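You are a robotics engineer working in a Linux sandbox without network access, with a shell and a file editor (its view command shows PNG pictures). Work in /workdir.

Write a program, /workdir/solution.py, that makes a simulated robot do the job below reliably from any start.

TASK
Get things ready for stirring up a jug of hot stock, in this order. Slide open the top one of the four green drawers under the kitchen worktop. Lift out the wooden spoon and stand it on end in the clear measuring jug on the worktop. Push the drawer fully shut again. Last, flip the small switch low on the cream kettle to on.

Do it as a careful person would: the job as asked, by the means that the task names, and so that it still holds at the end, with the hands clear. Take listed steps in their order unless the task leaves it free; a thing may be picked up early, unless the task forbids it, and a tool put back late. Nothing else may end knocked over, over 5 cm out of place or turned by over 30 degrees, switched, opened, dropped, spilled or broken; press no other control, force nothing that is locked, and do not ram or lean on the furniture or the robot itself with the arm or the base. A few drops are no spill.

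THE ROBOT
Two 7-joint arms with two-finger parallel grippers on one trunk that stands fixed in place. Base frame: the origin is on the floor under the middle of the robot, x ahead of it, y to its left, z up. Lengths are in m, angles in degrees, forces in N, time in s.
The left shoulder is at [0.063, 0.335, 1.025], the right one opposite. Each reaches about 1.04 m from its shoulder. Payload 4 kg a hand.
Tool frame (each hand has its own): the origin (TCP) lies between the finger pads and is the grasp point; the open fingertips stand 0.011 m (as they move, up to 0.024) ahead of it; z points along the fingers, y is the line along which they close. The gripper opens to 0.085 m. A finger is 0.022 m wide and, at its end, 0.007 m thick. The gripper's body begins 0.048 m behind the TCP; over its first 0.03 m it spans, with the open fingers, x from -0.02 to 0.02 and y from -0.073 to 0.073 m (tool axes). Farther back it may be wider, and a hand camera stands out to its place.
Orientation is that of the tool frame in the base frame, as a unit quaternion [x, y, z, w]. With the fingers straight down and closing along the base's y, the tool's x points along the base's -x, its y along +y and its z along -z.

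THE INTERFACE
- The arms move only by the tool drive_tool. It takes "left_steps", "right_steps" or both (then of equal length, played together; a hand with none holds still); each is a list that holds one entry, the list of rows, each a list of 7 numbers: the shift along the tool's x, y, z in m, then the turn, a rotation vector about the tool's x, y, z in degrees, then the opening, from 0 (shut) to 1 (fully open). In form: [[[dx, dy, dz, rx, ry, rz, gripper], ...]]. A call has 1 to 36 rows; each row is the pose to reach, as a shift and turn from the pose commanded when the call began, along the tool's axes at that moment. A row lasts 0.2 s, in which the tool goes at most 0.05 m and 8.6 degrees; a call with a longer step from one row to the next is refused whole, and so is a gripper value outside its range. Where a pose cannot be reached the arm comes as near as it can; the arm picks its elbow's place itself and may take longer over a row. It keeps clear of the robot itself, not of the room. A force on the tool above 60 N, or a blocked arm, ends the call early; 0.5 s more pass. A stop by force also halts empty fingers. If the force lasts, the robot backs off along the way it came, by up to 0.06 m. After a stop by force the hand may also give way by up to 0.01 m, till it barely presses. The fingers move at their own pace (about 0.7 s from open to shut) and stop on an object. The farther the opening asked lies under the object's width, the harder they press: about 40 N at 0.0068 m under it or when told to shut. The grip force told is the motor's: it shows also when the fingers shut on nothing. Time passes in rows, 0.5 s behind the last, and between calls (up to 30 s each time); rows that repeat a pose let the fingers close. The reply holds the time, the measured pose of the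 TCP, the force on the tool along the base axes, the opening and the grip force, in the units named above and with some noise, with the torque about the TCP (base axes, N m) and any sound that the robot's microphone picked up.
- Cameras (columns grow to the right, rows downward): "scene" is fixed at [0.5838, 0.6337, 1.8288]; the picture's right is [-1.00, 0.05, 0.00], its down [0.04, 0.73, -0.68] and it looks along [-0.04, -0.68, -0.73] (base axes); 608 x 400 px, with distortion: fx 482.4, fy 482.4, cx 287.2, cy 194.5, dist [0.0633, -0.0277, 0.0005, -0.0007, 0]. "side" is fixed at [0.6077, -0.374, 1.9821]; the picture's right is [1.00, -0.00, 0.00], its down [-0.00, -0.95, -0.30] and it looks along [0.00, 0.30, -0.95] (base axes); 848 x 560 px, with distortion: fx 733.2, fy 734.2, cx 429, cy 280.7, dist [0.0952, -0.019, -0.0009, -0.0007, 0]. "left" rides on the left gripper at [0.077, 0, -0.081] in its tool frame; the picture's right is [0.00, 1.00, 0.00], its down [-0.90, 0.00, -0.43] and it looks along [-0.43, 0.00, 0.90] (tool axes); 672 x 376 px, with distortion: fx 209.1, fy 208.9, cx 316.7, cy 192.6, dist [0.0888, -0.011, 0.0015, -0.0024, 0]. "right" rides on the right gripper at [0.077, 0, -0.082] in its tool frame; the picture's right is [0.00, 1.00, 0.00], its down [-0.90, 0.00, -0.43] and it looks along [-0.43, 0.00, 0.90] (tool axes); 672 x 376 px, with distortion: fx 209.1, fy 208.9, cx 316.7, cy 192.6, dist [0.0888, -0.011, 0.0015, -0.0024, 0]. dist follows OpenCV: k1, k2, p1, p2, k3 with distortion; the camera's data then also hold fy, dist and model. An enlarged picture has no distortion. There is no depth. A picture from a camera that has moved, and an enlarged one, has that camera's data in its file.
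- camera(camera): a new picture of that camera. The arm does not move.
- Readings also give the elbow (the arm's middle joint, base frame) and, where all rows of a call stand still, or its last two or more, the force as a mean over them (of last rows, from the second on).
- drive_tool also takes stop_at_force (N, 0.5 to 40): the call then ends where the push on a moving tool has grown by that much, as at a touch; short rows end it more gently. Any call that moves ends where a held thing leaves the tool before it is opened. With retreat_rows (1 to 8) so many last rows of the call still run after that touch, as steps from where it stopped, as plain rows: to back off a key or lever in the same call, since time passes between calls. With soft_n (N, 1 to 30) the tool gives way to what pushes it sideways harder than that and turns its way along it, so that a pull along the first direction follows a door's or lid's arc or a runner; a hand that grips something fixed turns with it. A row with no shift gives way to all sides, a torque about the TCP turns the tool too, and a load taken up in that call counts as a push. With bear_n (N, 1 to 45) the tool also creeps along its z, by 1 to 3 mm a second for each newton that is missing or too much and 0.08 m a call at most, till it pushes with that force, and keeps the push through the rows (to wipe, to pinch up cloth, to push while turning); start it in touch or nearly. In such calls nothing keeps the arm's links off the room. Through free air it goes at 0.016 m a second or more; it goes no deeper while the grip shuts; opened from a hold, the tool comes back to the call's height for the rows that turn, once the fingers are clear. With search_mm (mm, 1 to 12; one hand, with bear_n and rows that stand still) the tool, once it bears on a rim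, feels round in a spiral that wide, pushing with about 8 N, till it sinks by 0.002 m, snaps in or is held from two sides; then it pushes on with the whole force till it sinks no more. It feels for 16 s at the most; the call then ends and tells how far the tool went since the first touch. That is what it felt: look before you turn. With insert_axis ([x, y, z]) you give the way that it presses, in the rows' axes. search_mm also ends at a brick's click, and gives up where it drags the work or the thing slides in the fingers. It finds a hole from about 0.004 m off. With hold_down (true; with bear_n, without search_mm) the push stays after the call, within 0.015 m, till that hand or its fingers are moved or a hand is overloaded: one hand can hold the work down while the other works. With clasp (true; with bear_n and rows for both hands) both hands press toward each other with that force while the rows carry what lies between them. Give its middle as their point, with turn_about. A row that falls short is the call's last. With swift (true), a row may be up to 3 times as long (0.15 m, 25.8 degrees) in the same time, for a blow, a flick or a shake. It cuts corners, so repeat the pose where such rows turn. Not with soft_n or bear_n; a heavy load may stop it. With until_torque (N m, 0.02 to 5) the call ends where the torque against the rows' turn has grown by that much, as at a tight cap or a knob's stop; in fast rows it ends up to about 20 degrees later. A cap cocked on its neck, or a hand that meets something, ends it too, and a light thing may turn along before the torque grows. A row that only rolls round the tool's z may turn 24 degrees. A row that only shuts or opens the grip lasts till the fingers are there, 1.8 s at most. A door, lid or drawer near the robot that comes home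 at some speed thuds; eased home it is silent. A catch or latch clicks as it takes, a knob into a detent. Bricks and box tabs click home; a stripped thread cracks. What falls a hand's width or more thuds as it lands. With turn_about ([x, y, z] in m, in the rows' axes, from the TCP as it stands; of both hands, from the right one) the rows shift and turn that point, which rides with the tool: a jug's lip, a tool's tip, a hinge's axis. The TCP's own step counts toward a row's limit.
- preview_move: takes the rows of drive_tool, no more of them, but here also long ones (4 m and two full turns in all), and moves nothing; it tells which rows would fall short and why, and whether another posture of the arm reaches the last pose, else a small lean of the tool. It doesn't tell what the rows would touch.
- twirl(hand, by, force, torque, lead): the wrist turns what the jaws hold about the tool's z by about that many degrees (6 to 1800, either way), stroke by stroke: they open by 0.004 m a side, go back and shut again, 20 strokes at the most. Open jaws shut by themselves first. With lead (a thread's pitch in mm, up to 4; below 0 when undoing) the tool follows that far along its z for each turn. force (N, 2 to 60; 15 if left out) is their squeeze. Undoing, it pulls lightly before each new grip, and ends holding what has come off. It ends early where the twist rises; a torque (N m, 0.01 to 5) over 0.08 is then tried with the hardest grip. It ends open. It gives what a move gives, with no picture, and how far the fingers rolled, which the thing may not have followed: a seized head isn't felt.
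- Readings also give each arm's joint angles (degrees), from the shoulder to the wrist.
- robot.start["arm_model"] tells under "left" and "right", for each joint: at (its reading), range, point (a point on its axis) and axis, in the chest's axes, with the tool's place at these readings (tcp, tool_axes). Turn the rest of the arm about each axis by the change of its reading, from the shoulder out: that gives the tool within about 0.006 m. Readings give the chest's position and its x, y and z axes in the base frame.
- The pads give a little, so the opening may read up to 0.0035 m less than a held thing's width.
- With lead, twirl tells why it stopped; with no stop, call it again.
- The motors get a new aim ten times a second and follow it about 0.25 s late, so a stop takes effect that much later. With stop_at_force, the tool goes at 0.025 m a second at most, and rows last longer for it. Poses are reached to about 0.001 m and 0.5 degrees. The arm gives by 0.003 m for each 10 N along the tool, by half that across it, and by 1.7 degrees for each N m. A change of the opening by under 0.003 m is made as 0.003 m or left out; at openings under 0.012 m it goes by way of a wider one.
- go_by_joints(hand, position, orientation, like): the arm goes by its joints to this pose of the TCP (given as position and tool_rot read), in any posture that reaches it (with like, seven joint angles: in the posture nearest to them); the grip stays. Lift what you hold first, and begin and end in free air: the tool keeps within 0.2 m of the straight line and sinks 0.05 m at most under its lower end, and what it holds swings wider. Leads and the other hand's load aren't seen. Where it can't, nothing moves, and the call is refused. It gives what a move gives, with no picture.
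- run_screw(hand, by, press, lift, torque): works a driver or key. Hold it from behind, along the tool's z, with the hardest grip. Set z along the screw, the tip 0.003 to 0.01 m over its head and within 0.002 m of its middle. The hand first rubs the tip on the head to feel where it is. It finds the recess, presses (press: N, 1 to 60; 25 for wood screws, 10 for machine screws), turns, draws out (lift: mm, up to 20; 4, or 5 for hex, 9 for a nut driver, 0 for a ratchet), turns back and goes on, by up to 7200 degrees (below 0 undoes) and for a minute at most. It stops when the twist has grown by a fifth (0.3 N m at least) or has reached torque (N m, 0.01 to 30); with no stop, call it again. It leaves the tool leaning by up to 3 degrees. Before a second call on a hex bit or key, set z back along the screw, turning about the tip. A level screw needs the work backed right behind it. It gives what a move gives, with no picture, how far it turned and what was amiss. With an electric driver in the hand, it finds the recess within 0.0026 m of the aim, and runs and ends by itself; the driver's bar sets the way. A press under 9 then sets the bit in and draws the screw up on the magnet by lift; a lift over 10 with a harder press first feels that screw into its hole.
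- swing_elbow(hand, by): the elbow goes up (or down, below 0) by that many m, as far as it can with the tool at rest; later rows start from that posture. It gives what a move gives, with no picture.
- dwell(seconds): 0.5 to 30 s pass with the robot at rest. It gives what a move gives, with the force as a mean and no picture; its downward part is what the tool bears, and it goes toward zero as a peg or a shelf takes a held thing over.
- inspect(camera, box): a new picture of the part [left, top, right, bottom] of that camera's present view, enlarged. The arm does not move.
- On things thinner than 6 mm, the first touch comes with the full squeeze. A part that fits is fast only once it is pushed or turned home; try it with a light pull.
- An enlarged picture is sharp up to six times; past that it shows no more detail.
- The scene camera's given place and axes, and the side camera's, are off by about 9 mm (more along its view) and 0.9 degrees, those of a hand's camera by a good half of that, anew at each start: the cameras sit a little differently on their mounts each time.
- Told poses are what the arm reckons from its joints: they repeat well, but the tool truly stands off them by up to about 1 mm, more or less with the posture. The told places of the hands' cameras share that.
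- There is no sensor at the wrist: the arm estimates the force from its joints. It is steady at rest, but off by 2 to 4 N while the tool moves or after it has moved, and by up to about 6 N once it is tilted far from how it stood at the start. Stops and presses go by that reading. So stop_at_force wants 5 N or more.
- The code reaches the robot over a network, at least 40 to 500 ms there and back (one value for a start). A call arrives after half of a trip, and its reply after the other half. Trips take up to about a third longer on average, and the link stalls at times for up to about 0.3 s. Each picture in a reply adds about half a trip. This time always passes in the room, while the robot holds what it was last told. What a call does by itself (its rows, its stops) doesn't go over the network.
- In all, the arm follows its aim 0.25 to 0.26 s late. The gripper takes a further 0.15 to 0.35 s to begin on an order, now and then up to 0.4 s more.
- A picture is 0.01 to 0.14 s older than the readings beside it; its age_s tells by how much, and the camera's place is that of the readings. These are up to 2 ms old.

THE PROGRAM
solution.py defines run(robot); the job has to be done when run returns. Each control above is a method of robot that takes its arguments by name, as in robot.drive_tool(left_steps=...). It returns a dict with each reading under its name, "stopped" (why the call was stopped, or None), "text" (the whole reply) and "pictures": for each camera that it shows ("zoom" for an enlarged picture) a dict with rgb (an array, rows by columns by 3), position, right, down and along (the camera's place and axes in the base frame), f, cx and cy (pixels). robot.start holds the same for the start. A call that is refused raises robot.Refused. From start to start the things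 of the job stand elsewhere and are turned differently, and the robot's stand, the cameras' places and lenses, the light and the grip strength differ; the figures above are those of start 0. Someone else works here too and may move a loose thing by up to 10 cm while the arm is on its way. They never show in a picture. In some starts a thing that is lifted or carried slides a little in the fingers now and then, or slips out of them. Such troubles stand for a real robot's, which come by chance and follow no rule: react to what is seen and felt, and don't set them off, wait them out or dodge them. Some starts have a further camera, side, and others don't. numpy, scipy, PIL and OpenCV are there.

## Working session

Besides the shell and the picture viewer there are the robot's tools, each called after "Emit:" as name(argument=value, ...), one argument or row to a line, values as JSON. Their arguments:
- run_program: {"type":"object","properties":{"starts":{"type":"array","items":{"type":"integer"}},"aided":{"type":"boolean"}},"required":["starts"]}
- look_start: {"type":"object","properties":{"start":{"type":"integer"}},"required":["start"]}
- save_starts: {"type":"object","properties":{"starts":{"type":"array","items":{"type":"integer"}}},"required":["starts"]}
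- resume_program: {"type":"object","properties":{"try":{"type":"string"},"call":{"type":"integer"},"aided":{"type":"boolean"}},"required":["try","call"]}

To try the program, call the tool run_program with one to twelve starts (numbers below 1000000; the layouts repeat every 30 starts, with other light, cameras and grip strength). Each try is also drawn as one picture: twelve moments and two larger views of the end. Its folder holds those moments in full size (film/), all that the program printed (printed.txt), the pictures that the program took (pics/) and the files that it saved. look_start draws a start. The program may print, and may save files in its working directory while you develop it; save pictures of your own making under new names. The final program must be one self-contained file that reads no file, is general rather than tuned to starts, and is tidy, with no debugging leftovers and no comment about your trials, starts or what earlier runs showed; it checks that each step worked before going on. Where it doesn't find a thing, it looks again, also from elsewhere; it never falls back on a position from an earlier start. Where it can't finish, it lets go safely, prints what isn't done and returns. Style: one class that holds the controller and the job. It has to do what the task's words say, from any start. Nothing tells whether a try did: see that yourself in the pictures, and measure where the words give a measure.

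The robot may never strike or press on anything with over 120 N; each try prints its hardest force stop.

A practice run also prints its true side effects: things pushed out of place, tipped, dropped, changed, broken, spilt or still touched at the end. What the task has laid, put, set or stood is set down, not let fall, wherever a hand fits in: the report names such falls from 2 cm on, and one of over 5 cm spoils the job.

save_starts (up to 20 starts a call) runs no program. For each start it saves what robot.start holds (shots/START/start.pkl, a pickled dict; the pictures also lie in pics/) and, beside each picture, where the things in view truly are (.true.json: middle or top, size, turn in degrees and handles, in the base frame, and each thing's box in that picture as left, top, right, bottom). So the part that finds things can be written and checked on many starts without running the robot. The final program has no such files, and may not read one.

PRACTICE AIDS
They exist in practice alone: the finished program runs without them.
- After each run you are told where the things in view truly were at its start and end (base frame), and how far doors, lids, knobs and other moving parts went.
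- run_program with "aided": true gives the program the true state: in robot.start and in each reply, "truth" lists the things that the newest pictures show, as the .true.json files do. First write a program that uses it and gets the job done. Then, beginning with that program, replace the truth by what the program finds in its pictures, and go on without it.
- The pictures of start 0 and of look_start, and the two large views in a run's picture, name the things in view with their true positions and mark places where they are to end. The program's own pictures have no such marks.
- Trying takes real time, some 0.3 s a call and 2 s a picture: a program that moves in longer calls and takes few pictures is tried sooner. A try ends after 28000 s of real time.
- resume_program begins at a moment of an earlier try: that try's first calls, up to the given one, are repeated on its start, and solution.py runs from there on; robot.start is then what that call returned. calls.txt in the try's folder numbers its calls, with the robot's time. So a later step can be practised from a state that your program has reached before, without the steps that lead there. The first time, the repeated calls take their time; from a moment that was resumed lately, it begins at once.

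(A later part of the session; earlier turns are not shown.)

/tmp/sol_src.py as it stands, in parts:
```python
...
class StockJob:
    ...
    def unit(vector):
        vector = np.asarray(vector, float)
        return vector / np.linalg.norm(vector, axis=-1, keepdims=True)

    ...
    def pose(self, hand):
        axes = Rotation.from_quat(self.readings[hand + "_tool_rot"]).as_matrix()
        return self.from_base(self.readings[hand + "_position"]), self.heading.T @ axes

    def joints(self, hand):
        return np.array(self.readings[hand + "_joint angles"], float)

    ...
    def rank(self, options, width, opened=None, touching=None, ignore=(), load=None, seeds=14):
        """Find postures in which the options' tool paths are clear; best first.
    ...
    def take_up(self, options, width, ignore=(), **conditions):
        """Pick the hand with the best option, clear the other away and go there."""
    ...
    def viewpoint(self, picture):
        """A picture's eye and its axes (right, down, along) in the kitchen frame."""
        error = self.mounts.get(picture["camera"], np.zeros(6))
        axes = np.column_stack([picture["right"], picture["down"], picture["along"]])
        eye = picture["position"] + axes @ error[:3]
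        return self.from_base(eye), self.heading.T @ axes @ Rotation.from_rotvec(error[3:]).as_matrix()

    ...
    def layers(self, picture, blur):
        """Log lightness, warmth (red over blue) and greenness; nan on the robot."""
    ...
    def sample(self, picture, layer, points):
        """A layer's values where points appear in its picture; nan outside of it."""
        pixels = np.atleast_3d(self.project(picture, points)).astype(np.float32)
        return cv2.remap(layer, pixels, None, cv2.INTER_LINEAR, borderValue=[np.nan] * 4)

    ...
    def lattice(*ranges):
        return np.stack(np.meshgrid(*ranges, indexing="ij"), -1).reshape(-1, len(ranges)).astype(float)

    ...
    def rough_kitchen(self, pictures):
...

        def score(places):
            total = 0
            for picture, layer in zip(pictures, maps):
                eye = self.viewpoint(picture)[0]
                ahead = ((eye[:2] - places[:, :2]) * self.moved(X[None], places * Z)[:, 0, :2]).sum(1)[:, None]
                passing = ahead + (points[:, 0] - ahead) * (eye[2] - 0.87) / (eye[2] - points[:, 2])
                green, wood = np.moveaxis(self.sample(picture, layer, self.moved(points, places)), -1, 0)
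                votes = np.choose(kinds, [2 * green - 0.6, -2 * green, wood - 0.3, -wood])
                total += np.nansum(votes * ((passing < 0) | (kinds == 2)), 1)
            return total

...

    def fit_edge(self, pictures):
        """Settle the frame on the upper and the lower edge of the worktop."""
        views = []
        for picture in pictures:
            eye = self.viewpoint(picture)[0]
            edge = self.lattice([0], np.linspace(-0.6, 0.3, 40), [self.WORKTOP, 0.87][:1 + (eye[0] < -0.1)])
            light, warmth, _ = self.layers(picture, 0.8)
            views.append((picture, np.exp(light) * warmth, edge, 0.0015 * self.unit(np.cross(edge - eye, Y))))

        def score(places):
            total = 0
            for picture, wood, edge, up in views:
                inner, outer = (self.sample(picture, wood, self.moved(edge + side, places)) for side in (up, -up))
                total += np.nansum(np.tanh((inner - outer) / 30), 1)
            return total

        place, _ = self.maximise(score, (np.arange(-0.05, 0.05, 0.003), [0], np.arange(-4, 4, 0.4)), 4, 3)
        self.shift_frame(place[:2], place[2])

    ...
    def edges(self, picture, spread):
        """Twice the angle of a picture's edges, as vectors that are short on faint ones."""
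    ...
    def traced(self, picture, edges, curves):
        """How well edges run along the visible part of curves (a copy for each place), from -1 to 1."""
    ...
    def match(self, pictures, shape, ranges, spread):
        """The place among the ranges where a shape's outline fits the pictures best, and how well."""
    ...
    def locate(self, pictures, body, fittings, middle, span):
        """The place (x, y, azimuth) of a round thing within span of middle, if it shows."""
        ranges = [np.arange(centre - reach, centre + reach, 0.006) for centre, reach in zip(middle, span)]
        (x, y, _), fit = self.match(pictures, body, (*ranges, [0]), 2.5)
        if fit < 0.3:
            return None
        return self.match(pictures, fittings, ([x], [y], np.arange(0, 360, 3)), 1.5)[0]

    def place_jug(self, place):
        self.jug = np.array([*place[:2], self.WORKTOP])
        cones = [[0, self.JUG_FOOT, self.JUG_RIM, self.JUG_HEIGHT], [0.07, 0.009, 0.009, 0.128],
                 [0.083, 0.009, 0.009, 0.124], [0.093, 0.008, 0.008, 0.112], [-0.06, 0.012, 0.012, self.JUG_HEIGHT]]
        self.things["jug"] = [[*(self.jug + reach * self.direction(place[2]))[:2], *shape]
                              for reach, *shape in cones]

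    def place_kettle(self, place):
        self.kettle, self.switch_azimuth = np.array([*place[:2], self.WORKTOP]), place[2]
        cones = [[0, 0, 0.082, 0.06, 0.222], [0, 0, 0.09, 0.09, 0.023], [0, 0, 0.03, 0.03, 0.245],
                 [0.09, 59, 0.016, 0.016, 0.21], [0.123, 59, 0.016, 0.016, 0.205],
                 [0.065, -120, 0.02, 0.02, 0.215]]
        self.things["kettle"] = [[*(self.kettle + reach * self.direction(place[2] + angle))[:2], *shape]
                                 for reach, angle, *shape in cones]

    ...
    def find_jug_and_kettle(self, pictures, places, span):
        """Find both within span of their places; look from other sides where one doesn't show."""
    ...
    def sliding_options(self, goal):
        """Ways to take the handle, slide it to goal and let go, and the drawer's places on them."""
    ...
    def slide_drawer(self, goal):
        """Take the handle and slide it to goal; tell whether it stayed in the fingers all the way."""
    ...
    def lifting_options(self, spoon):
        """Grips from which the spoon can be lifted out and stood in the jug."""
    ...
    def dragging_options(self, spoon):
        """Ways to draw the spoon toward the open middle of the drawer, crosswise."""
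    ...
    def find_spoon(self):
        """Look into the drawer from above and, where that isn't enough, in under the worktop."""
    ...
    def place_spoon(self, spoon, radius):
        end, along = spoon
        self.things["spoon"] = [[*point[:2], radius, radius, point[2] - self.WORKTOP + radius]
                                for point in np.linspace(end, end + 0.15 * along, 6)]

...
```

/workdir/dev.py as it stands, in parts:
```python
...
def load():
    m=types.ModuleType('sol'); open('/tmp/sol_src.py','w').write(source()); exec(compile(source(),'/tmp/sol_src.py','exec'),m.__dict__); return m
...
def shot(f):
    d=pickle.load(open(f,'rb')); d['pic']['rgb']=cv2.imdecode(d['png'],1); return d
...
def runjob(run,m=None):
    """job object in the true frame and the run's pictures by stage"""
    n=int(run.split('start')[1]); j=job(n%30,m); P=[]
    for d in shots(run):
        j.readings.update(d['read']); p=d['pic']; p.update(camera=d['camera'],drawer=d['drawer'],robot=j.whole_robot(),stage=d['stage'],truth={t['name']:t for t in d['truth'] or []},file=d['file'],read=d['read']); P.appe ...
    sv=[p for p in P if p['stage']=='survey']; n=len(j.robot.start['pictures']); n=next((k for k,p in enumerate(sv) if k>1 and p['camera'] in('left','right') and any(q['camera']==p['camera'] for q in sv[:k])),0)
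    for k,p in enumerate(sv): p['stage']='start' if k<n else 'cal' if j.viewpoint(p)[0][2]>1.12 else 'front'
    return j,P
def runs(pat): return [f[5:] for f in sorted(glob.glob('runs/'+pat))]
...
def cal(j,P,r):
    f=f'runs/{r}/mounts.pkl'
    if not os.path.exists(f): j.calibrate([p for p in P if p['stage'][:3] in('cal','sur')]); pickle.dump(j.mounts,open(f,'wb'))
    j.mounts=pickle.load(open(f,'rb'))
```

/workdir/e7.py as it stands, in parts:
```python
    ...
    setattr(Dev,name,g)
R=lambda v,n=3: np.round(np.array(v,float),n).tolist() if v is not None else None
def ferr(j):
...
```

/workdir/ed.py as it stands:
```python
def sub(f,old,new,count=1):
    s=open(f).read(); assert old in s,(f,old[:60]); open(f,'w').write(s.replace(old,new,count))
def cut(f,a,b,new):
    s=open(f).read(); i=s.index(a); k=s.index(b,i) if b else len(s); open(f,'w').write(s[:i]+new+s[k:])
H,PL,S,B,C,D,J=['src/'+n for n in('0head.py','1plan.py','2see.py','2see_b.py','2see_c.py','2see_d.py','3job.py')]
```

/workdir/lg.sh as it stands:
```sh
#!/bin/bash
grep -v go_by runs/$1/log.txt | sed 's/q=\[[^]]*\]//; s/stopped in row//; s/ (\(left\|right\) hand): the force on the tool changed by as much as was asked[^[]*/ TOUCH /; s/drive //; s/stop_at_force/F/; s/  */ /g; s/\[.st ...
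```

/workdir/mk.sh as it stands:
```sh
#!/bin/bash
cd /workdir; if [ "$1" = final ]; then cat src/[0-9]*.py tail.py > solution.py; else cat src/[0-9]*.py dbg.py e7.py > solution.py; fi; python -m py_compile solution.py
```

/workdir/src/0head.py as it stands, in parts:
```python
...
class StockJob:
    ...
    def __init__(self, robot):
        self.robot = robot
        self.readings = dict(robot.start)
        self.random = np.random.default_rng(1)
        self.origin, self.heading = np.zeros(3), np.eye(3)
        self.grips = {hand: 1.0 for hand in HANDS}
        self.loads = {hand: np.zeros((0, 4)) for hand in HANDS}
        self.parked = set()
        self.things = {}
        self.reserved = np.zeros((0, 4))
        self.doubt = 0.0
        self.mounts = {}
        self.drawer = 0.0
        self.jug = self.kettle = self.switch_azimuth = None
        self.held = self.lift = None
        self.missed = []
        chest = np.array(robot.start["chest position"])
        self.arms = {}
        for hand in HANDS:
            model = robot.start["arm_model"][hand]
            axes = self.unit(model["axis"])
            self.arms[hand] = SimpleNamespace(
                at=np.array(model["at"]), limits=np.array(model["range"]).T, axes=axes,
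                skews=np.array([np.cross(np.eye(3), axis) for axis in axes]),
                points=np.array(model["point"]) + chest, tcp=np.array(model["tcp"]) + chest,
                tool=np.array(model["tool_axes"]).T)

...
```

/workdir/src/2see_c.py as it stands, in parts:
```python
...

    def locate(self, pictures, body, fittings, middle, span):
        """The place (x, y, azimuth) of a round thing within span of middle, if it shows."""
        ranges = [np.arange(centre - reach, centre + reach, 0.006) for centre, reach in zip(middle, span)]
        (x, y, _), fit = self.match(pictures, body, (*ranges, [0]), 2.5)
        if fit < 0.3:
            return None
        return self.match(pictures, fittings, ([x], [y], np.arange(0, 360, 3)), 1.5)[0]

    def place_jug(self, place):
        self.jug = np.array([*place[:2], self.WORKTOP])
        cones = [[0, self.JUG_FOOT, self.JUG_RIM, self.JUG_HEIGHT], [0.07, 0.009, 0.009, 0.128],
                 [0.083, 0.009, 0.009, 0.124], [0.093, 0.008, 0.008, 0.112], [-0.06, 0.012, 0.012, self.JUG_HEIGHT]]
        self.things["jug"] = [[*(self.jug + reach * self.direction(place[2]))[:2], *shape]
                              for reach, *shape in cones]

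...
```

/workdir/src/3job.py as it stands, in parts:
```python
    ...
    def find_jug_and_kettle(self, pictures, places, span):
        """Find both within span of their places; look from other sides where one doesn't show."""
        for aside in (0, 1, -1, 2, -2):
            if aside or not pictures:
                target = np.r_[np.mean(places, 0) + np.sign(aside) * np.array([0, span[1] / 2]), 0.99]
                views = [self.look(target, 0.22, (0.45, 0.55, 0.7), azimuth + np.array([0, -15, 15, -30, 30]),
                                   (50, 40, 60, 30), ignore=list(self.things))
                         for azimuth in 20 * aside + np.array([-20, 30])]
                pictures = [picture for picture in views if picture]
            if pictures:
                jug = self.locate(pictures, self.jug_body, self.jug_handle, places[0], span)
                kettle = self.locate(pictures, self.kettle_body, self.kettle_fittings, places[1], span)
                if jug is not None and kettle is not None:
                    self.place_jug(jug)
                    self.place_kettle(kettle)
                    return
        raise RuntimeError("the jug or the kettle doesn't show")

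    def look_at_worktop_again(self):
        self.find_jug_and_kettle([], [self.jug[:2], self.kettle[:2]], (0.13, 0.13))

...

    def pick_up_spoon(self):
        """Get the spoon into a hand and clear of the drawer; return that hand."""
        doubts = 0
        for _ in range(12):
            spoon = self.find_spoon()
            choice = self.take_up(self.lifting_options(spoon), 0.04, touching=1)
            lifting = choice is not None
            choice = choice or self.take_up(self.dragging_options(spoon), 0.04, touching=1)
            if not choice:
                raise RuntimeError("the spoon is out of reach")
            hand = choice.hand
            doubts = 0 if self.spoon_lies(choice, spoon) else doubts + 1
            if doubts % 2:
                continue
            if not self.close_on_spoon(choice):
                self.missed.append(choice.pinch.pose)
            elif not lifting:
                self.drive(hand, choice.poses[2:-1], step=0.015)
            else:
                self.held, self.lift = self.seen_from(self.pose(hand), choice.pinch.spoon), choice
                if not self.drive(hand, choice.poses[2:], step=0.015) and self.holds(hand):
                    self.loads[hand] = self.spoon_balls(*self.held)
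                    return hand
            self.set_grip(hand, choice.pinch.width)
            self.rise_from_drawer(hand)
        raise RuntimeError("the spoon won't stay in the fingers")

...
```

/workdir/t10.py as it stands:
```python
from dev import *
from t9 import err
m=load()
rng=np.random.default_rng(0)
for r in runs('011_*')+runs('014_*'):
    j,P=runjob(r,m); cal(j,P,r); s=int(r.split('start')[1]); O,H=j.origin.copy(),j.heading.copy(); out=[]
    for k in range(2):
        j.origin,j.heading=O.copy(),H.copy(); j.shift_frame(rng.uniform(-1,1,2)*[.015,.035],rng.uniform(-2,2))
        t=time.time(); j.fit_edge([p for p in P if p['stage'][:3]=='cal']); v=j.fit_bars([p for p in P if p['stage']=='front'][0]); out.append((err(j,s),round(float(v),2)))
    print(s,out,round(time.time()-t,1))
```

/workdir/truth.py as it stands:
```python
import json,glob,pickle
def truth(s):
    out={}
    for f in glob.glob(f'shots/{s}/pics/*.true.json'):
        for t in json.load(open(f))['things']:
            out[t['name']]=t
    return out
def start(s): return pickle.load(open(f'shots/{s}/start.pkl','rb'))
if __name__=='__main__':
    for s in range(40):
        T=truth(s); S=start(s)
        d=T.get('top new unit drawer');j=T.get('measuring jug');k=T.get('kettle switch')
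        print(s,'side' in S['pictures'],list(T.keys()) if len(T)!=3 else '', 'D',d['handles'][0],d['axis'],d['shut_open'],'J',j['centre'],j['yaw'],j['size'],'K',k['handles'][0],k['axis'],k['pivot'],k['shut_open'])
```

```bash
cd /workdir && cat > /tmp/e.py <<'EOF'
import sys; sys.path.insert(0,'/workdir')
from ed import *
cut(B,'    def fit_edge(self','        def score(places):\n            total = 0\n            for picture, wood','''    def fit_edge(self, pictures):
        """Settle the frame on the line where the worktop's wood ends."""
        views = []
        for picture in pictures:
            eye = self.viewpoint(picture)[0]
            edge = self.lattice([0], np.linspace(-0.6, 0.3, 40), [0.87 if eye[0] < 0 else self.WORKTOP])
            light, warmth, _ = self.layers(picture, 0.8)
            views.append((picture, np.exp(light) * warmth, edge, 0.0015 * self.unit(np.cross(edge - eye, Y))))

''')
sub(B,'np.tanh((inner - outer) / 30)','np.tanh((inner - outer) / 45)')
EOF
python /tmp/e.py && python t10.py
cat > t29.py <<'EOF'
from dev import *
from itertools import combinations
from scipy import ndimage
m=load(); np.set_printoptions(precision=2,suppress=True,linewidth=150); X,Y,Z=np.eye(3)
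res={}
for r in runs('011_*')+runs('014_*'):
    j,P=runjob(r,m); cal(j,P,r); C=[p for p in P if p['stage'][:3]=='cal']
    for nm,body,fit,c,tr in (('jug',j.jug_body,j.jug_handle,(.067,-.29),90),('ket',j.kettle_body,j.kettle_fittings,(.252,-.128),230)):
      for sub in [C]+[[C[a],C[b]] for a,b in combinations(range(len(C)),2) if (a+b)%3==0]:
        pl,_=j.match(sub,body,(np.arange(c[0]-.02,c[0]+.02,.006),np.arange(c[1]-.02,c[1]+.02,.006),[0]),2.5)
        G=j.lattice([pl[0]],[pl[1]],np.arange(360)); S=np.zeros((2,360))
        for p in sub:
            e=j.edges(p,1.0); eye=j.viewpoint(p)[0]; cv=fit(eye,G)
            S[0]+=j.traced(p,e,cv)
            if nm=='jug':
                L=j.layers(p,.8); mid=(cv[0]+cv[1])/2; sd=j.unit(cv[0]-mid)*.004
                w=[j.sample(p,L[1],q) for q in (mid,cv[0]+sd,cv[1]-sd)]
                S[1]+=np.nan_to_num(np.tanh((np.minimum(w[1],w[2])-w[0]).clip(0)/.08)).mean(1)
        g=lambda s,k: ndimage.gaussian_filter1d(s,k,mode='wrap')
        for key,s in dict(raw=S[0],hp12=g(S[0],1)-g(S[0],12),hp8=g(S[0],1)-g(S[0],8),hp20=g(S[0],1)-g(S[0],20),half=g(S[0],1)-.7*g(S[0],12),w=g(S.sum(0),1)-g(S.sum(0),12)).items():
            res.setdefault((nm,len(sub)>2,key),[]).append(abs((s.argmax()-tr+180)%360-180))
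for k,v in res.items(): v=np.array(v); print(k,len(v),(v<8).mean().round(2),np.median(v))
EOF
python t29.py
```

```text
16 [([0.5, -0.2, -0.29], 0.58), ([0.5, -0.9, -0.25], 0.58)] 0.2
17 [([0.6, 0.3, -0.0], 0.8), ([0.6, 0.0, 0.01], 0.8)] 0.2
24 [([-1.9, -3.6, 0.22], 0.69), ([-1.9, -3.1, 0.19], 0.69)] 0.2
29 [([0.1, 2.6, -0.11], 0.58), ([-0.3, 3.1, 0.01], 0.58)] 0.2
5 [([-0.8, 5.2, -0.06], 0.51), ([-0.7, 4.6, -0.05], 0.52)] 0.2
35 [([-5.2, -1.5, 0.04], 0.76), ([-5.1, -1.8, 0.04], 0.76)] 0.2
('jug', True, 'raw') 6 0.83 1.0
('jug', True, 'hp12') 6 1.0 1.0
('jug', True, 'hp8') 6 1.0 1.0
('jug', True, 'hp20') 6 1.0 1.0
('jug', True, 'half') 6 1.0 1.0
('jug', True, 'w') 6 1.0 1.0
('jug', False, 'raw') 54 0.78 2.0
('jug', False, 'hp12') 54 0.72 2.0
('jug', False, 'hp8') 54 0.78 1.0
('jug', False, 'hp20') 54 0.72 2.0
('jug', False, 'half') 54 0.72 2.0
('jug', False, 'w') 54 0.65 3.5
('ket', True, 'raw') 6 1.0 0.0
('ket', True, 'hp12') 6 1.0 0.5
('ket', True, 'hp8') 6 1.0 0.0
('ket', True, 'hp20') 6 1.0 1.0
('ket', True, 'half') 6 1.0 0.0
('ket', True, 'w') 6 1.0 0.5
('ket', False, 'raw') 54 1.0 0.0
('ket', False, 'hp12') 54 1.0 1.0
('ket', False, 'hp8') 54 1.0 1.0
('ket', False, 'hp20') 54 1.0 1.0
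('ket', False, 'half') 54 1.0 1.0
('ket', False, 'w') 54 1.0 1.0
```

```bash
cd /workdir && cat > /tmp/e.py <<'EOF'
import sys; sys.path.insert(0,'/workdir')
from ed import *
cut(C,'    def locate(self','    def place_jug','''    def locate(self, pictures, body, fittings, was, span):
        """The place (x, y, azimuth) of a round thing within span of where it was, if it shows."""
        ranges = [np.arange(centre - reach, centre + reach, 0.006) for centre, reach in zip(was, span)]
        (x, y, _), fit = self.match(pictures, body, (*ranges, [0]), 2.5)
        if fit < 0.3:
            return None
        places = self.lattice([x], [y], np.arange(360))
        fits = np.mean([self.traced(picture, self.edges(picture, 1.0), fittings(self.viewpoint(picture)[0], places))
                        for picture in pictures], 0)
        peaks = np.subtract(*(ndimage.gaussian_filter1d(fits, spread, mode="wrap") for spread in (1, 9)))
        if len(was) > 2:
            unturned = np.abs((places[:, 2] - was[2] + 180) % 360 - 180) < 8
            peaks += unturned * (1 if np.hypot(x - was[0], y - was[1]) < 0.008 else 0.04)
        return places[peaks.argmax()]

''')
sub(C,"        self.jug = np.array([*place[:2], self.WORKTOP])\n","        self.jug, self.handle_azimuth = np.array([*place[:2], self.WORKTOP]), place[2]\n")
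sub(H,"self.jug = self.kettle = self.switch_azimuth = None","self.jug = self.handle_azimuth = self.kettle = self.switch_azimuth = None")
sub(J,"target = np.r_[np.mean(places, 0) + np.sign","target = np.r_[np.mean(places, 0)[:2] + np.sign")
sub(J,"self.find_jug_and_kettle([], [self.jug[:2], self.kettle[:2]], (0.13, 0.13))","places = [(*self.jug[:2], self.handle_azimuth), (*self.kettle[:2], self.switch_azimuth)]\n        self.find_jug_and_kettle([], places, (0.13, 0.13))")
cut(J,'    def pick_up_spoon(self):','            hand = choice.hand\n            doubts','''    def reach_for(self, spoon):
        """Bring a hand over the spoon to lift it or else to drag it; return the way, and which it is."""
        choice = self.take_up(self.lifting_options(spoon), 0.04, touching=1)
        if choice:
            return choice, True
        for self.doubt in (0.0, -0.003, -0.006) if self.stretched else (0.0,):
            choice = self.take_up(self.dragging_options(spoon), 0.04, touching=1)
            if choice:
                break
        return choice, False

    def pick_up_spoon(self):
        """Get the spoon into a hand and clear of the drawer; return that hand."""
        doubts = 0
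        for _ in range(14):
            self.doubt = 0.0
            spoon = self.find_spoon()
            choice, lifting = self.reach_for(spoon)
            if not choice and self.stretched:
                raise RuntimeError("the spoon is out of reach")
            if not choice:
                self.slide_drawer(self.drawer + 0.012)
                self.stretched = True
                continue
''')
sub(H,"        self.missed = []\n","        self.missed = []\n        self.stretched = False\n")
EOF
python /tmp/e.py && ./mk.sh && ./lg.sh 014_start35 | tail -40
```

```text
>> survey
>> rough_kitchen (55,[12.6,-25.4,.7])
>> fit_bars (.76,[-5.6,-1.6,.0])
>> match ('jug_body',8,[.07,-.289,.0],.5099999904632568)
>> match ('jug_handle',8,[.07,-.289,311.25],.3100000023841858)
>> match ('kettle_body',8,[.254,-.126,.0],.75)
>> match ('kettle_fittings',8,[.254,-.126,229.5],.7200000286102295)
>> open_drawer
 #35 t=91.7 r p=[-.282 -.187 .87 ] F=[-.9 -1.1 -1.6] w=.04 
 #37 t=97.6 r p=[-. .001 .796] F=[-.8 -3.2 -2. ] w=.04 {'F': 10} 
 #38 t=99.4 r p=[-.001 . .796] F=[-.6 -3.3 -1.7] w=.0117 
 #39 t=102.8 r p=[-.245 .001 .797] F=[-.8 -.1 1.5] w=.0117 
 #40 t=104.6 r p=[-.262 .001 .797] F=[3.8 2.5 2.3] w=.0117 {'F': 10} 
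 #41 t=106.8 r p=[-.262 .001 .797] F=[ .4 -1.1 -1.6] w=.0405 
 #42 t=108.0 r p=[-.297 -.03 .804] F=[-. -3.5 -3.1] w=.0405 
>> slide_drawer (np.True_,.262)
>> pick_up_spoon
>> find_spoon
 #43 t=111.2 r p=[-.297 -.03 .804] F=[ .2 -2.3 -2.5] w=.0851 
>> lying_spoon ([.017,.185,.766],[.77,-.64,.0],[2.700000047683716,.7400000095367432],('true',[.017,.188,.764],[.77,-.63,.02]))
>> lying_spoon ([.016,.185,.766],[.79,-.62,.0],[3.9000000953674316,.5799999833106995],('true',[.017,.188,.764],[.77,-.63,.02]))
>> let_go
>> cpu 21 t 134.1
```

Emit:
run_program(
  starts=[35,36,40],
  aided=true,
)

```text
start 35: the program ran to its end; ended at 560 s after 215 calls; force stops 0; side effects: none; picture: runs/015_start35/film.png
truly, at the start (base frame, m): top new unit drawer middle [0.693, 0.332, 0.778], slid to 0.0 (shut 0.0, open 0.475); measuring jug middle [0.762, 0.012, 0.982], turned 135.0 degrees; kettle switch middle [0.798, 0.136, 0.948], turned to 0.0 degrees (shut 0.0, open 14.0); toaster browning dial middle [0.537, 0.325, 0.948], turned to 100.0 degrees (shut 0.0, open 250.0); toaster cancel button middle [0.497, 0.37, 0.948], slid to -0.0 (shut 0.0, open 0.002); teaspoon middle [0.585, 0.19, 0.917], turned 145.0 degrees; mug middle [0.373, 0.444, 0.957], turned -105.0 degrees; toaster lever middle [0.593, 0.424, 1.036], slid to -0.0 (shut 0.0, open 0.076); microwave timer dial middle [0.214, 0.506, 1.007], turned to 0.0 degrees (shut 0.0, open 300.0)
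truly, at the end (base frame, m): top new unit drawer middle [0.693, 0.332, 0.778], slid to 0.0 (shut 0.0, open 0.475); wooden spoon middle [0.772, -0.05, 1.055], turned 93.0 degrees; measuring jug middle [0.762, 0.012, 0.982], turned 135.0 degrees; kettle switch middle [0.798, 0.137, 0.939], turned to 14.0 degrees (shut 0.0, open 14.0); kettle lid middle [0.792, 0.246, 1.125], turned to -0.0 degrees (shut 0.0, open 82.0); kettle middle [0.817, 0.233, 1.024], turned -25.0 degrees; teaspoon middle [0.585, 0.19, 0.917], turned 145.0 degrees; kettle base middle [0.788, 0.247, 0.921], turned -25.0 degrees; toaster browning dial middle [0.537, 0.325, 0.948], turned to 100.0 degrees (shut 0.0, open 250.0); microwave door middle [0.071, 0.687, 1.051], turned to 0.0 degrees (shut 0.0, open 100.0); toaster lever middle [0.593, 0.424, 1.036], slid to -0.0 (shut 0.0, open 0.076); kitchen scale middle [0.974, -0.016, 0.919], turned -45.0 degrees; toaster middle [0.615, 0.445, 1.005], turned -45.0 degrees; toaster cancel button middle [0.497, 0.37, 0.948], slid to -0.0 (shut 0.0, open 0.002); kitchen scale tare button middle [0.952, -0.115, 0.929], slid to -0.0 (shut 0.0, open 0.002); microwave timer dial middle [0.214, 0.506, 1.007], turned to 0.0 degrees (shut 0.0, open 300.0)
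truly, parts that move: top new unit drawer slides from 0 (shut) to 475 (open) mm: 0 at the start, 0 to 269.8 on the way, 0 at the end; kettle switch turns from 0 (shut) to 14 (open) degrees: 0 at the start, 0 to 14 on the way, 14 at the end; toaster browning dial turns from 0 (shut) to 250 (open) degrees: 100 at the start, 100 to 100 on the way, 100 at the end; toaster cancel button slides from 0 (shut) to 2 (open) mm: -0 at the start, -0 to -0 on the way, -0 at the end; toaster lever slides from 0 (shut) to 76 (open) mm: -0 at the start, -0 to -0 on the way, -0 at the end; microwave timer dial turns from 0 (shut) to 300 (open) degrees: 0 at the start, 0 to 0 on the way, 0 at the end; kettle lid turns from 0 (shut) to 82 (open) degrees: -0 at the start, -0 to -0 on the way, -0 at the end; microwave door turns from 0 (shut) to 100 (open) degrees: 0 at the start, 0 to 0 on the way, 0 at the end
The spoon stands in the jug, the drawer is shut and the kettle is on.

start 36: the program ran to its end; ended at 580 s after 240 calls; force stops 0; side effects: none; picture: runs/015_start36/film.png
truly, at the start (base frame, m): top new unit drawer middle [1.025, 0.145, 0.778], slid to 0.0 (shut 0.0, open 0.475); measuring jug middle [0.847, -0.13, 0.982], turned 90.0 degrees; kettle switch middle [0.96, -0.068, 0.948], turned to 0.0 degrees (shut 0.0, open 14.0)
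truly, at the end (base frame, m): top new unit drawer middle [0.584, 0.145, 0.778], slid to 0.4407 (shut 0.0, open 0.475); wooden spoon middle [0.818, 0.24, 0.767], turned -119.0 degrees; measuring jug middle [0.847, -0.13, 0.982], turned 90.0 degrees; kettle switch middle [0.96, -0.068, 0.948], turned to 0.0 degrees (shut 0.0, open 14.0); teaspoon middle [0.848, 0.12, 0.917], turned 100.0 degrees; toaster browning dial middle [0.91, 0.25, 0.948], turned to 100.0 degrees (shut 0.0, open 250.0); toaster cancel button middle [0.913, 0.31, 0.948], slid to -0.0 (shut 0.0, open 0.002); kettle base middle [1.032, 0.017, 0.921], turned -70.0 degrees; mug middle [0.878, 0.45, 0.957], turned -150.0 degrees; second new unit drawer middle [1.025, 0.145, 0.635], slid to 0.0 (shut 0.0, open 0.475); toaster lever middle [1.019, 0.28, 1.036], slid to -0.0 (shut 0.0, open 0.076); toaster middle [1.05, 0.28, 1.005], turned -90.0 degrees; spot board with adhesive middle [-0.43, 0.28, 0.832], turned -90.0 degrees; kettle middle [1.043, -0.013, 1.024], turned -70.0 degrees; kettle lid middle [1.034, 0.014, 1.125], turned to -0.0 degrees (shut 0.0, open 82.0); third new unit drawer middle [1.025, 0.145, 0.491], slid to 0.0 (shut 0.0, open 0.475)
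truly, parts that move: top new unit drawer slides from 0 (shut) to 475 (open) mm: 0 at the start, 0 to 448.1 on the way, 440.7 at the end; kettle switch turns from 0 (shut) to 14 (open) degrees: 0 at the start, 0 to 0 on the way, 0 at the end; kettle lid turns from 0 (shut) to 82 (open) degrees: -0 at the start, -0 to -0 on the way, -0 at the end; toaster browning dial turns from 0 (shut) to 250 (open) degrees: 100 at the start, 100 to 100 on the way, 100 at the end; kitchen scale tare button slides from 0 (shut) to 2 (open) mm: -0 at the start, -0 to -0 on the way, -0 at the end; washing machine soap drawer slides from 0 (shut) to 200 (open) mm: 0 at the start, 0 to 0 on the way, 0 at the end; washing machine program dial turns from 0 (shut) to 315 (open) degrees: -0 at the start, -0 to -0 on the way, -0 at the end; toaster cancel button slides from 0 (shut) to 2 (open) mm: -0 at the start, -0 to -0 on the way, -0 at the end
Stopped, as the spoon won't stay in the fingers. Not done: stand the spoon in the jug, shut the drawer, switch the kettle on.

start 40: the program ran to its end; ended at 206 s after 87 calls; force stops 0; side effects: none; picture: runs/015_start40/film.png
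truly, at the start (base frame, m): top new unit drawer middle [0.875, 0.095, 0.778], slid to 0.0 (shut 0.0, open 0.475); measuring jug middle [0.697, -0.18, 0.982], turned 90.0 degrees; kettle switch middle [0.81, -0.118, 0.948], turned to 0.0 degrees (shut 0.0, open 14.0)
truly, at the end (base frame, m): top new unit drawer middle [0.428, 0.095, 0.778], slid to 0.4472 (shut 0.0, open 0.475); wooden spoon middle [0.661, -0.23, 1.055], turned 51.0 degrees; measuring jug middle [0.697, -0.18, 0.982], turned 90.0 degrees; kettle switch middle [0.81, -0.118, 0.948], turned to 0.0 degrees (shut 0.0, open 14.0)
truly, parts that move: top new unit drawer slides from 0 (shut) to 475 (open) mm: 0 at the start, 0 to 447.2 on the way, 447.2 at the end; kettle switch turns from 0 (shut) to 14 (open) degrees: 0 at the start, 0 to 0 on the way, 0 at the end; kettle lid turns from 0 (shut) to 82 (open) degrees: -0 at the start, -0 to -0 on the way, -0 at the end; toaster browning dial turns from 0 (shut) to 250 (open) degrees: 100 at the start, 100 to 100 on the way, 100 at the end; toaster lever slides from 0 (shut) to 76 (open) mm: -0 at the start, -0 to -0 on the way, -0 at the end; toaster cancel button slides from 0 (shut) to 2 (open) mm: -0 at the start, -0 to -0 on the way, -0 at the end; microwave power dial turns from 0 (shut) to 180 (open) degrees: 180 at the start, 180 to 180 on the way, 180 at the end; microwave timer dial turns from 0 (shut) to 300 (open) degrees: 0 at the start, 0 to 0 on the way, 0 at the end
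Stopped, as no arm can slide the drawer. Not done: shut the drawer, switch the kettle on.
```

```bash
cd /workdir && sed -i 's/^R=lambda v,n=3: np.round(np.array(v,float),n).tolist()/R=lambda v,n=3: np.round(np.array(v,float),n).tolist()/' e7.py; ./lg.sh 015_start36 170 | head -70; echo; ./lg.sh 015_start40 170 | tail -42
```

```text
>> survey
>> rough_kitchen (251,[1.3,9.4,.0])
>> fit_bars (.73,[-4.1,-.4,.4])
>> match ('jug_body',8,[.068,-.289,.0],.52)
>> match ('kettle_body',8,[.252,-.127,.0],.73)
>> open_drawer
 #38 t=94.2 r p=[-.303 -.031 .906] F=[ .3 -1.1 1.2] w=.0405 
 #41 t=101.2 r p=[-. -.001 .796] F=[-1.4 -1.2 1.1] w=.0405 {'F': 10} 
 #42 t=102.8 r p=[ . -. .798] F=[ .6 -.5 4.8] w=.0115 
 #43 t=107.9 r p=[-.43 .002 .798] F=[ 1.7 -1.5 9.9] w=.0115 
 #44 t=109.5 r p=[-.448 .002 .798] F=[ 2.9 4.9 11.4] w=.0115 {'F': 10} 
 #45 t=112.0 r p=[-.448 .002 .798] F=[-1.3 -.2 2.5] w=.04 
 #46 t=113.1 r p=[-.489 -.001 .815] F=[ .1 -1.6 .3] w=.04 
>> slide_drawer (np.True_,.448)
>> pick_up_spoon
>> find_spoon
 #47 t=115.6 r p=[-.489 -. .815] F=[ .1 -1.8 1.6] w=.0851 
>> lying_spoon ([.017,.131,.766],[-.15,-.99,.0],[26.75,.78],('true',[.019,.13,.764],[-.16,-.99,.02]))
 #51 t=129.2 r p=[-.37 -. 1.066] F=[-.4 -.6 1.3] w=.04 
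>> pinch right .2 -40 3.2 [-.019,-.071,.785] 8
>> spoon_lies
>> lying_spoon ([.015,.133,.766],[-.15,-.99,.0],[19.6,.57],('true',[.019,.13,.764],[-.16,-.99,.02]))
>> close_on_spoon
 #56 t=139.7 r p=[-.05 -.095 .83 ] F=[-.6 -1.1 1.3] w=.0453 
 #57 t=142.3 r p=[-.027 -.076 .794] F=[-1.2 -.8 1. ] w=.0453 {'F': 8} 
 #58 t=144.1 r p=[-.02 -.073 .792] F=[-.1 -.6 . ] w=.0453 {'F': 6} 5 TOUCH [ as far along as the tool got"]
 #59 t=144.9 r p=[-.02 -.073 .793] F=[-. -1.1 -.2] w=.0453 
 #60 t=146.6 r p=[-.02 -.072 .796] F=[-.4 -1. 4.1] w=.0 
 #61 t=148.2 r p=[-.02 -.073 .792] F=[-.8 -2.6 1.3] w=.0449 
 #62 t=149.5 r p=[-.049 -.094 .834] F=[-1.8 .4 1.9] w=.0449 
>> find_spoon
 #63 t=151.9 r p=[-.049 -.094 .834] F=[-. -.4 1.7] w=.0849 
>> lying_spoon ([.019,.143,.766],[-.15,-.99,.0],[26.92,.79],('true',[.023,.144,.764],[-.16,-.99,.02]))
 #67 t=167.0 r p=[-.355 .04 1.074] F=[-.1 -1.3 .6] w=.0405 
>> pinch right .2 -40 3.2 [-.017,-.059,.785] 8
>> spoon_lies
>> lying_spoon ([.016,.15,.766],[-.13,-.99,.0],[20.61,.6],('true',[.023,.144,.764],[-.16,-.99,.02]))
>> close_on_spoon
 #71 t=175.8 r p=[-.048 -.083 .831] F=[-1.5 -.9 .5] w=.0449 
 #72 t=178.5 r p=[-.023 -.064 .794] F=[-.3 -1.4 .8] w=.0449 {'F': 8} 
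 #73 t=180.3 r p=[-.018 -.059 .79 ] F=[-1.4 .2 2. ] w=.0449 {'F': 6} 6 TOUCH [ as far along as the tool got"]
 #74 t=181.1 r p=[-.018 -.059 .792] F=[-1. -.6 1.9] w=.0449 
 #75 t=182.9 r p=[-.018 -.059 .796] F=[-2.1 -1.2 6.4] w=.0 
 #76 t=185.0 r p=[-.018 -.059 .796] F=[-.5 -2.1 2. ] w=.0449 
 #77 t=186.4 r p=[-.046 -.081 .833] F=[-1.4 -1.8 2.5] w=.0449 
>> find_spoon
 #78 t=188.8 r p=[-.046 -.081 .833] F=[-1.4 -1.7 2.4] w=.0849 
>> lying_spoon ([.024,.157,.766],[-.16,-.99,.0],[25.59,.76],('true',[.029,.157,.764],[-.18,-.98,.02]))
 #83 t=204.9 r p=[-.32 -.057 1.093] F=[-1.4 -.9 .7] w=.0396 
>> pinch right .2 -40 3.2 [-.014,-.045,.785] 8
>> spoon_lies
>> lying_spoon ([.021,.162,.766],[-.14,-.99,.0],[19.74,.59],('true',[.029,.157,.764],[-.18,-.98,.02]))
>> close_on_spoon
 #87 t=214.7 r p=[-.045 -.068 .831] F=[-.2 -2. 1.6] w=.0449 
 #88 t=217.4 r p=[-.02 -.05 .794] F=[-2. -2.3 3. ] w=.0449 {'F': 8} 
 #89 t=219.4 r p=[-.011 -.044 .791] F=[-1.8 -1.7 2. ] w=.0449 {'F': 6} 6 TOUCH [ as far along as the tool got"]
 #90 t=220.3 r p=[-.01 -.044 .791] F=[-1.5 -1.5 1.6] w=.0449 
 #91 t=222.1 r p=[-.01 -.043 .796] F=[-2.1 -2.5 8. ] w=.0 
 #92 t=224.2 r p=[-.01 -.043 .796] F=[-1. -1.8 2.2] w=.0449 
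 #93 t=226.2 r p=[-.039 -.065 .833] F=[ .2 -1.4 .6] w=.0449 
>> find_spoon
 #94 t=229.3 r p=[-.039 -.065 .833] F=[ .3 -1.4 .6] w=.0849 
>> lying_spoon ([.051,.171,.766],[-.24,-.97,.0],[24.55,.79],('true',[.055,.168,.764],[-.26,-.97,.02]))
 #98 t=242.1 r p=[-.356 .041 1.073] F=[-1.5 -.1 1.7] w=.04 
>> pinch right .2 -40 3.9 [-.005,-.028,.785] 8
>> spoon_lies
>> lying_spoon ([.047,.175,.766],[-.22,-.98,.0],[16.99,.55],('true',[.055,.168,.764],[-.26,-.97,.02]))
>> close_on_spoon
 #102 t=250.1 r p=[-.037 -.048 .832] F=[-1.2 -1.6 -.3] w=.0449 
 #103 t=252.7 r p=[-.011 -.031 .794] F=[-2.5 -1. 1.8] w=.0449 {'F': 8} 

 #36 t=83.8 r p=[-. -.001 .796] F=[-2.9 -1.9 .8] w=.0112 
 #37 t=88.8 r p=[-.43 -.002 .796] F=[-1.2 -5.6 . ] w=.0112 
 #38 t=90.4 r p=[-.447 -.002 .796] F=[ 1.5 -11.7 .6] w=.0112 {'F': 10} 
 #39 t=92.5 r p=[-.447 -.002 .796] F=[-1.8 -2.7 .6] w=.04 
 #40 t=93.5 r p=[-.486 .018 .818] F=[-1.8 -2.5 -.2] w=.04 
>> slide_drawer (np.True_,.447)
>> pick_up_spoon
>> find_spoon
 #41 t=96.4 r p=[-.486 .018 .818] F=[-2. -2.8 .1] w=.0852 
>> lying_spoon ([-.129,.071,.766],[-.05,-1.0,.0],[29.81,.86],('true',[-.128,.07,.765],[-.06,-1.0,.02]))
 #45 t=108.6 r p=[-.317 -. 1.099] F=[-1.9 -2.3 .2] w=.0404 
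>> pinch right .08 15 1.0 [-.134,-.006,.786] 5
>> spoon_lies
>> lying_spoon ([-.128,.079,.766],[-.06,-1.0,.0],[12.05,.68],('true',[-.128,.07,.765],[-.06,-1.0,.02]))
>> close_on_spoon
 #49 t=115.7 r p=[-.135 -.002 .798] F=[-1.6 -1.3 .3] w=.0404 {'F': 8} 
 #50 t=117.9 r p=[-.134 -.006 .784] F=[-.6 -.7 1.3] w=.0404 {'F': 6} 7 TOUCH [ as far along as the tool got"]
 #51 t=118.8 r p=[-.134 -.005 .785] F=[-.5 -.1 .2] w=.0404 
 #52 t=120.4 r p=[-.134 -.006 .786] F=[ 1.4 -.5 2.1] w=.012 
 #53 t=123.4 r p=[-.135 -.005 .935] F=[-.5 -2.2 -.7] w=.012 
>> bring_over_jug
>> watch_spoon
>> match ('shape',1,[-10.7,.005,.003],.7)
>> watch_spoon
>> match ('shape',1,[.413,-.009,-.001],.71)
>> match ('jug_body',1,[.066,-.289,.0],.49)
>> lower_into_jug
 #69 t=175.5 r p=[ .05 -.274 1.151] F=[-2.6 -3.9 -.1] w=.012 {'F': 5} 
 #70 t=177.1 r p=[ .05 -.274 1.139] F=[-2. -4.2 1.1] w=.012 {'F': 5} 5 TOUCH [ as far along as the tool got"]
 #71 t=177.9 r p=[ .05 -.273 1.141] F=[-1.9 -3.8 -.2] w=.012 
 #72 t=179.9 r p=[ .01 -.322 1.132] F=[-2.1 -2.9 -.8] w=.012 
 #73 t=181.8 r p=[ .01 -.322 1.132] F=[-2.3 -3.3 -.5] w=.0605 
 #74 t=183.6 r p=[-.045 -.288 1.162] F=[-1.5 -3. 1.1] w=.0605 
>> spoon_stands
 #78 t=193.0 r p=[-.044 -.289 1.161] F=[-1.3 -4.1 .8] w=.0852 
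>> match ('<lambda>',2,[227.625,.004,.009],.7)
>> standing_spoon ([-.003,-.37,1.191],[.25,.31,-.92],('true',[-.002,-.373,1.193],[.22,.32,-.92]))
>> shut_drawer
 #85 t=206.2 r p=[-.161 -.498 1.335] F=[-3.2 -.8 -.6] w=.04 
>> NO WAY shut_drawer 104
>> let_go
>> cpu 31 t 206.2
```

```bash
cd /workdir && tail -14 runs/015_start40/log.txt | cut -c1-200; cat > t30.py <<'EOF'
from dev import *
m=load(); np.set_printoptions(precision=3,suppress=True,linewidth=150); X,Y,Z=np.eye(3)
r='015_start40'; j,P=runjob(r,m); d=shot(P[-1]['file']); j.origin,j.heading=d['origin'],d['heading']; j.drawer=d['drawer']
j.place_jug([.066,-.289,90]); j.place_kettle([.252,-.128,230]); j.place_spoon((np.array([-.003,-.37,1.191]),np.array([.25,.31,-.92])),.015)
print({h:(j.pose(h)[0],j.joints(h)) for h in m.HANDS})
o,tr=j.sliding_options(0)
for seeds in (14,40):
  R=j.rank(o,.04,opened=tr,touching=1,ignore=m.HANDS,seeds=seeds); print(seeds,{h:sum(c.hand==h for c in R) for h in m.HANDS})
j.things.pop('spoon')
R=j.rank(o,.04,opened=tr,touching=1,ignore=m.HANDS); print({h:sum(c.hand==h for c in R) for h in m.HANDS})
j.drawer=0; o,tr=j.sliding_options(.447)
R=j.rank(o,.04,opened=tr,touching=1,ignore=m.HANDS); print({h:sum(c.hand==h for c in R) for h in m.HANDS})
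EOF
python t30.py
```

```text
  #76 t=188.8 go_by l p=[-0.388  0.59   1.207] F=[ 1.6 -1.   0.1] w=0.0852 q=[48, -14, 112, 73, -6, 93, -82] 1.0   
  #77 t=191.3 go_by l p=[-0.626  0.564  1.15 ] F=[ 0.5  0.2 -0.7] w=0.0852 q=[15, -3, 114, 86, 3, 92, -92] 2.0   
  #78 t=193.0 drive r p=[-0.044 -0.289  1.161] F=[-1.3 -4.1  0.8] w=0.0852 q=[51, 17, 8, 99, 71, 66, 52]    
  #79 t=195.4 go_by r p=[-0.22  -0.169  1.335] F=[-2.3 -3.6 -0.2] w=0.0852 q=[86, 8, 25, 63, 43, 97, 58] 5.0   
  #81 t=198.4 go_by r p=[-0.209 -0.369  1.389] F=[-2.5 -2.5 -0.4] w=0.0852 q=[89, -26, 33, 69, 38, 92, 81] 2.0   
  #82 t=201.1 go_by r p=[-0.172 -0.526  1.301] F=[-2.5 -0.9 -0.2] w=0.0852 q=[84, -51, 58, 76, 14, 80, 118] 22.0   
  #83 t=203.4 go_by r p=[-0.161 -0.498  1.335] F=[-2.4 -0.7 -1.1] w=0.0852 q=[99, -47, 49, 64, 32, 94, 148] 0.0   
>> match ('<lambda>', 2, [227.625, 0.004, 0.009], 0.7)
>> standing_spoon ([-0.003, -0.37, 1.191], [0.25, 0.31, -0.92], ('true', [-0.002, -0.373, 1.193], [0.22, 0.32, -0.92]))
>> shut_drawer
  #85 t=206.2 drive r p=[-0.161 -0.498  1.335] F=[-3.2 -0.8 -0.6] w=0.04 q=[99, -47, 49, 64, 32, 95, 148]    
>> NO WAY shut_drawer 104
>> let_go
>> cpu 31 t 206.2
{'left': (array([-0.626,  0.564,  1.15 ]), array([ 15.2,  -3.2, 113.6,  86.2,   3.1,  92.5, -91.6])), 'right': (array([-0.161, -0.498,  1.335]), array([ 99.1, -47.4,  48.8,  64.2,  31.7,  94.5, 147.6]))}
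14 {'left': 0, 'right': 6}
40 {'left': 0, 'right': 13}
{'left': 0, 'right': 6}
{'left': 0, 'right': 9}
```

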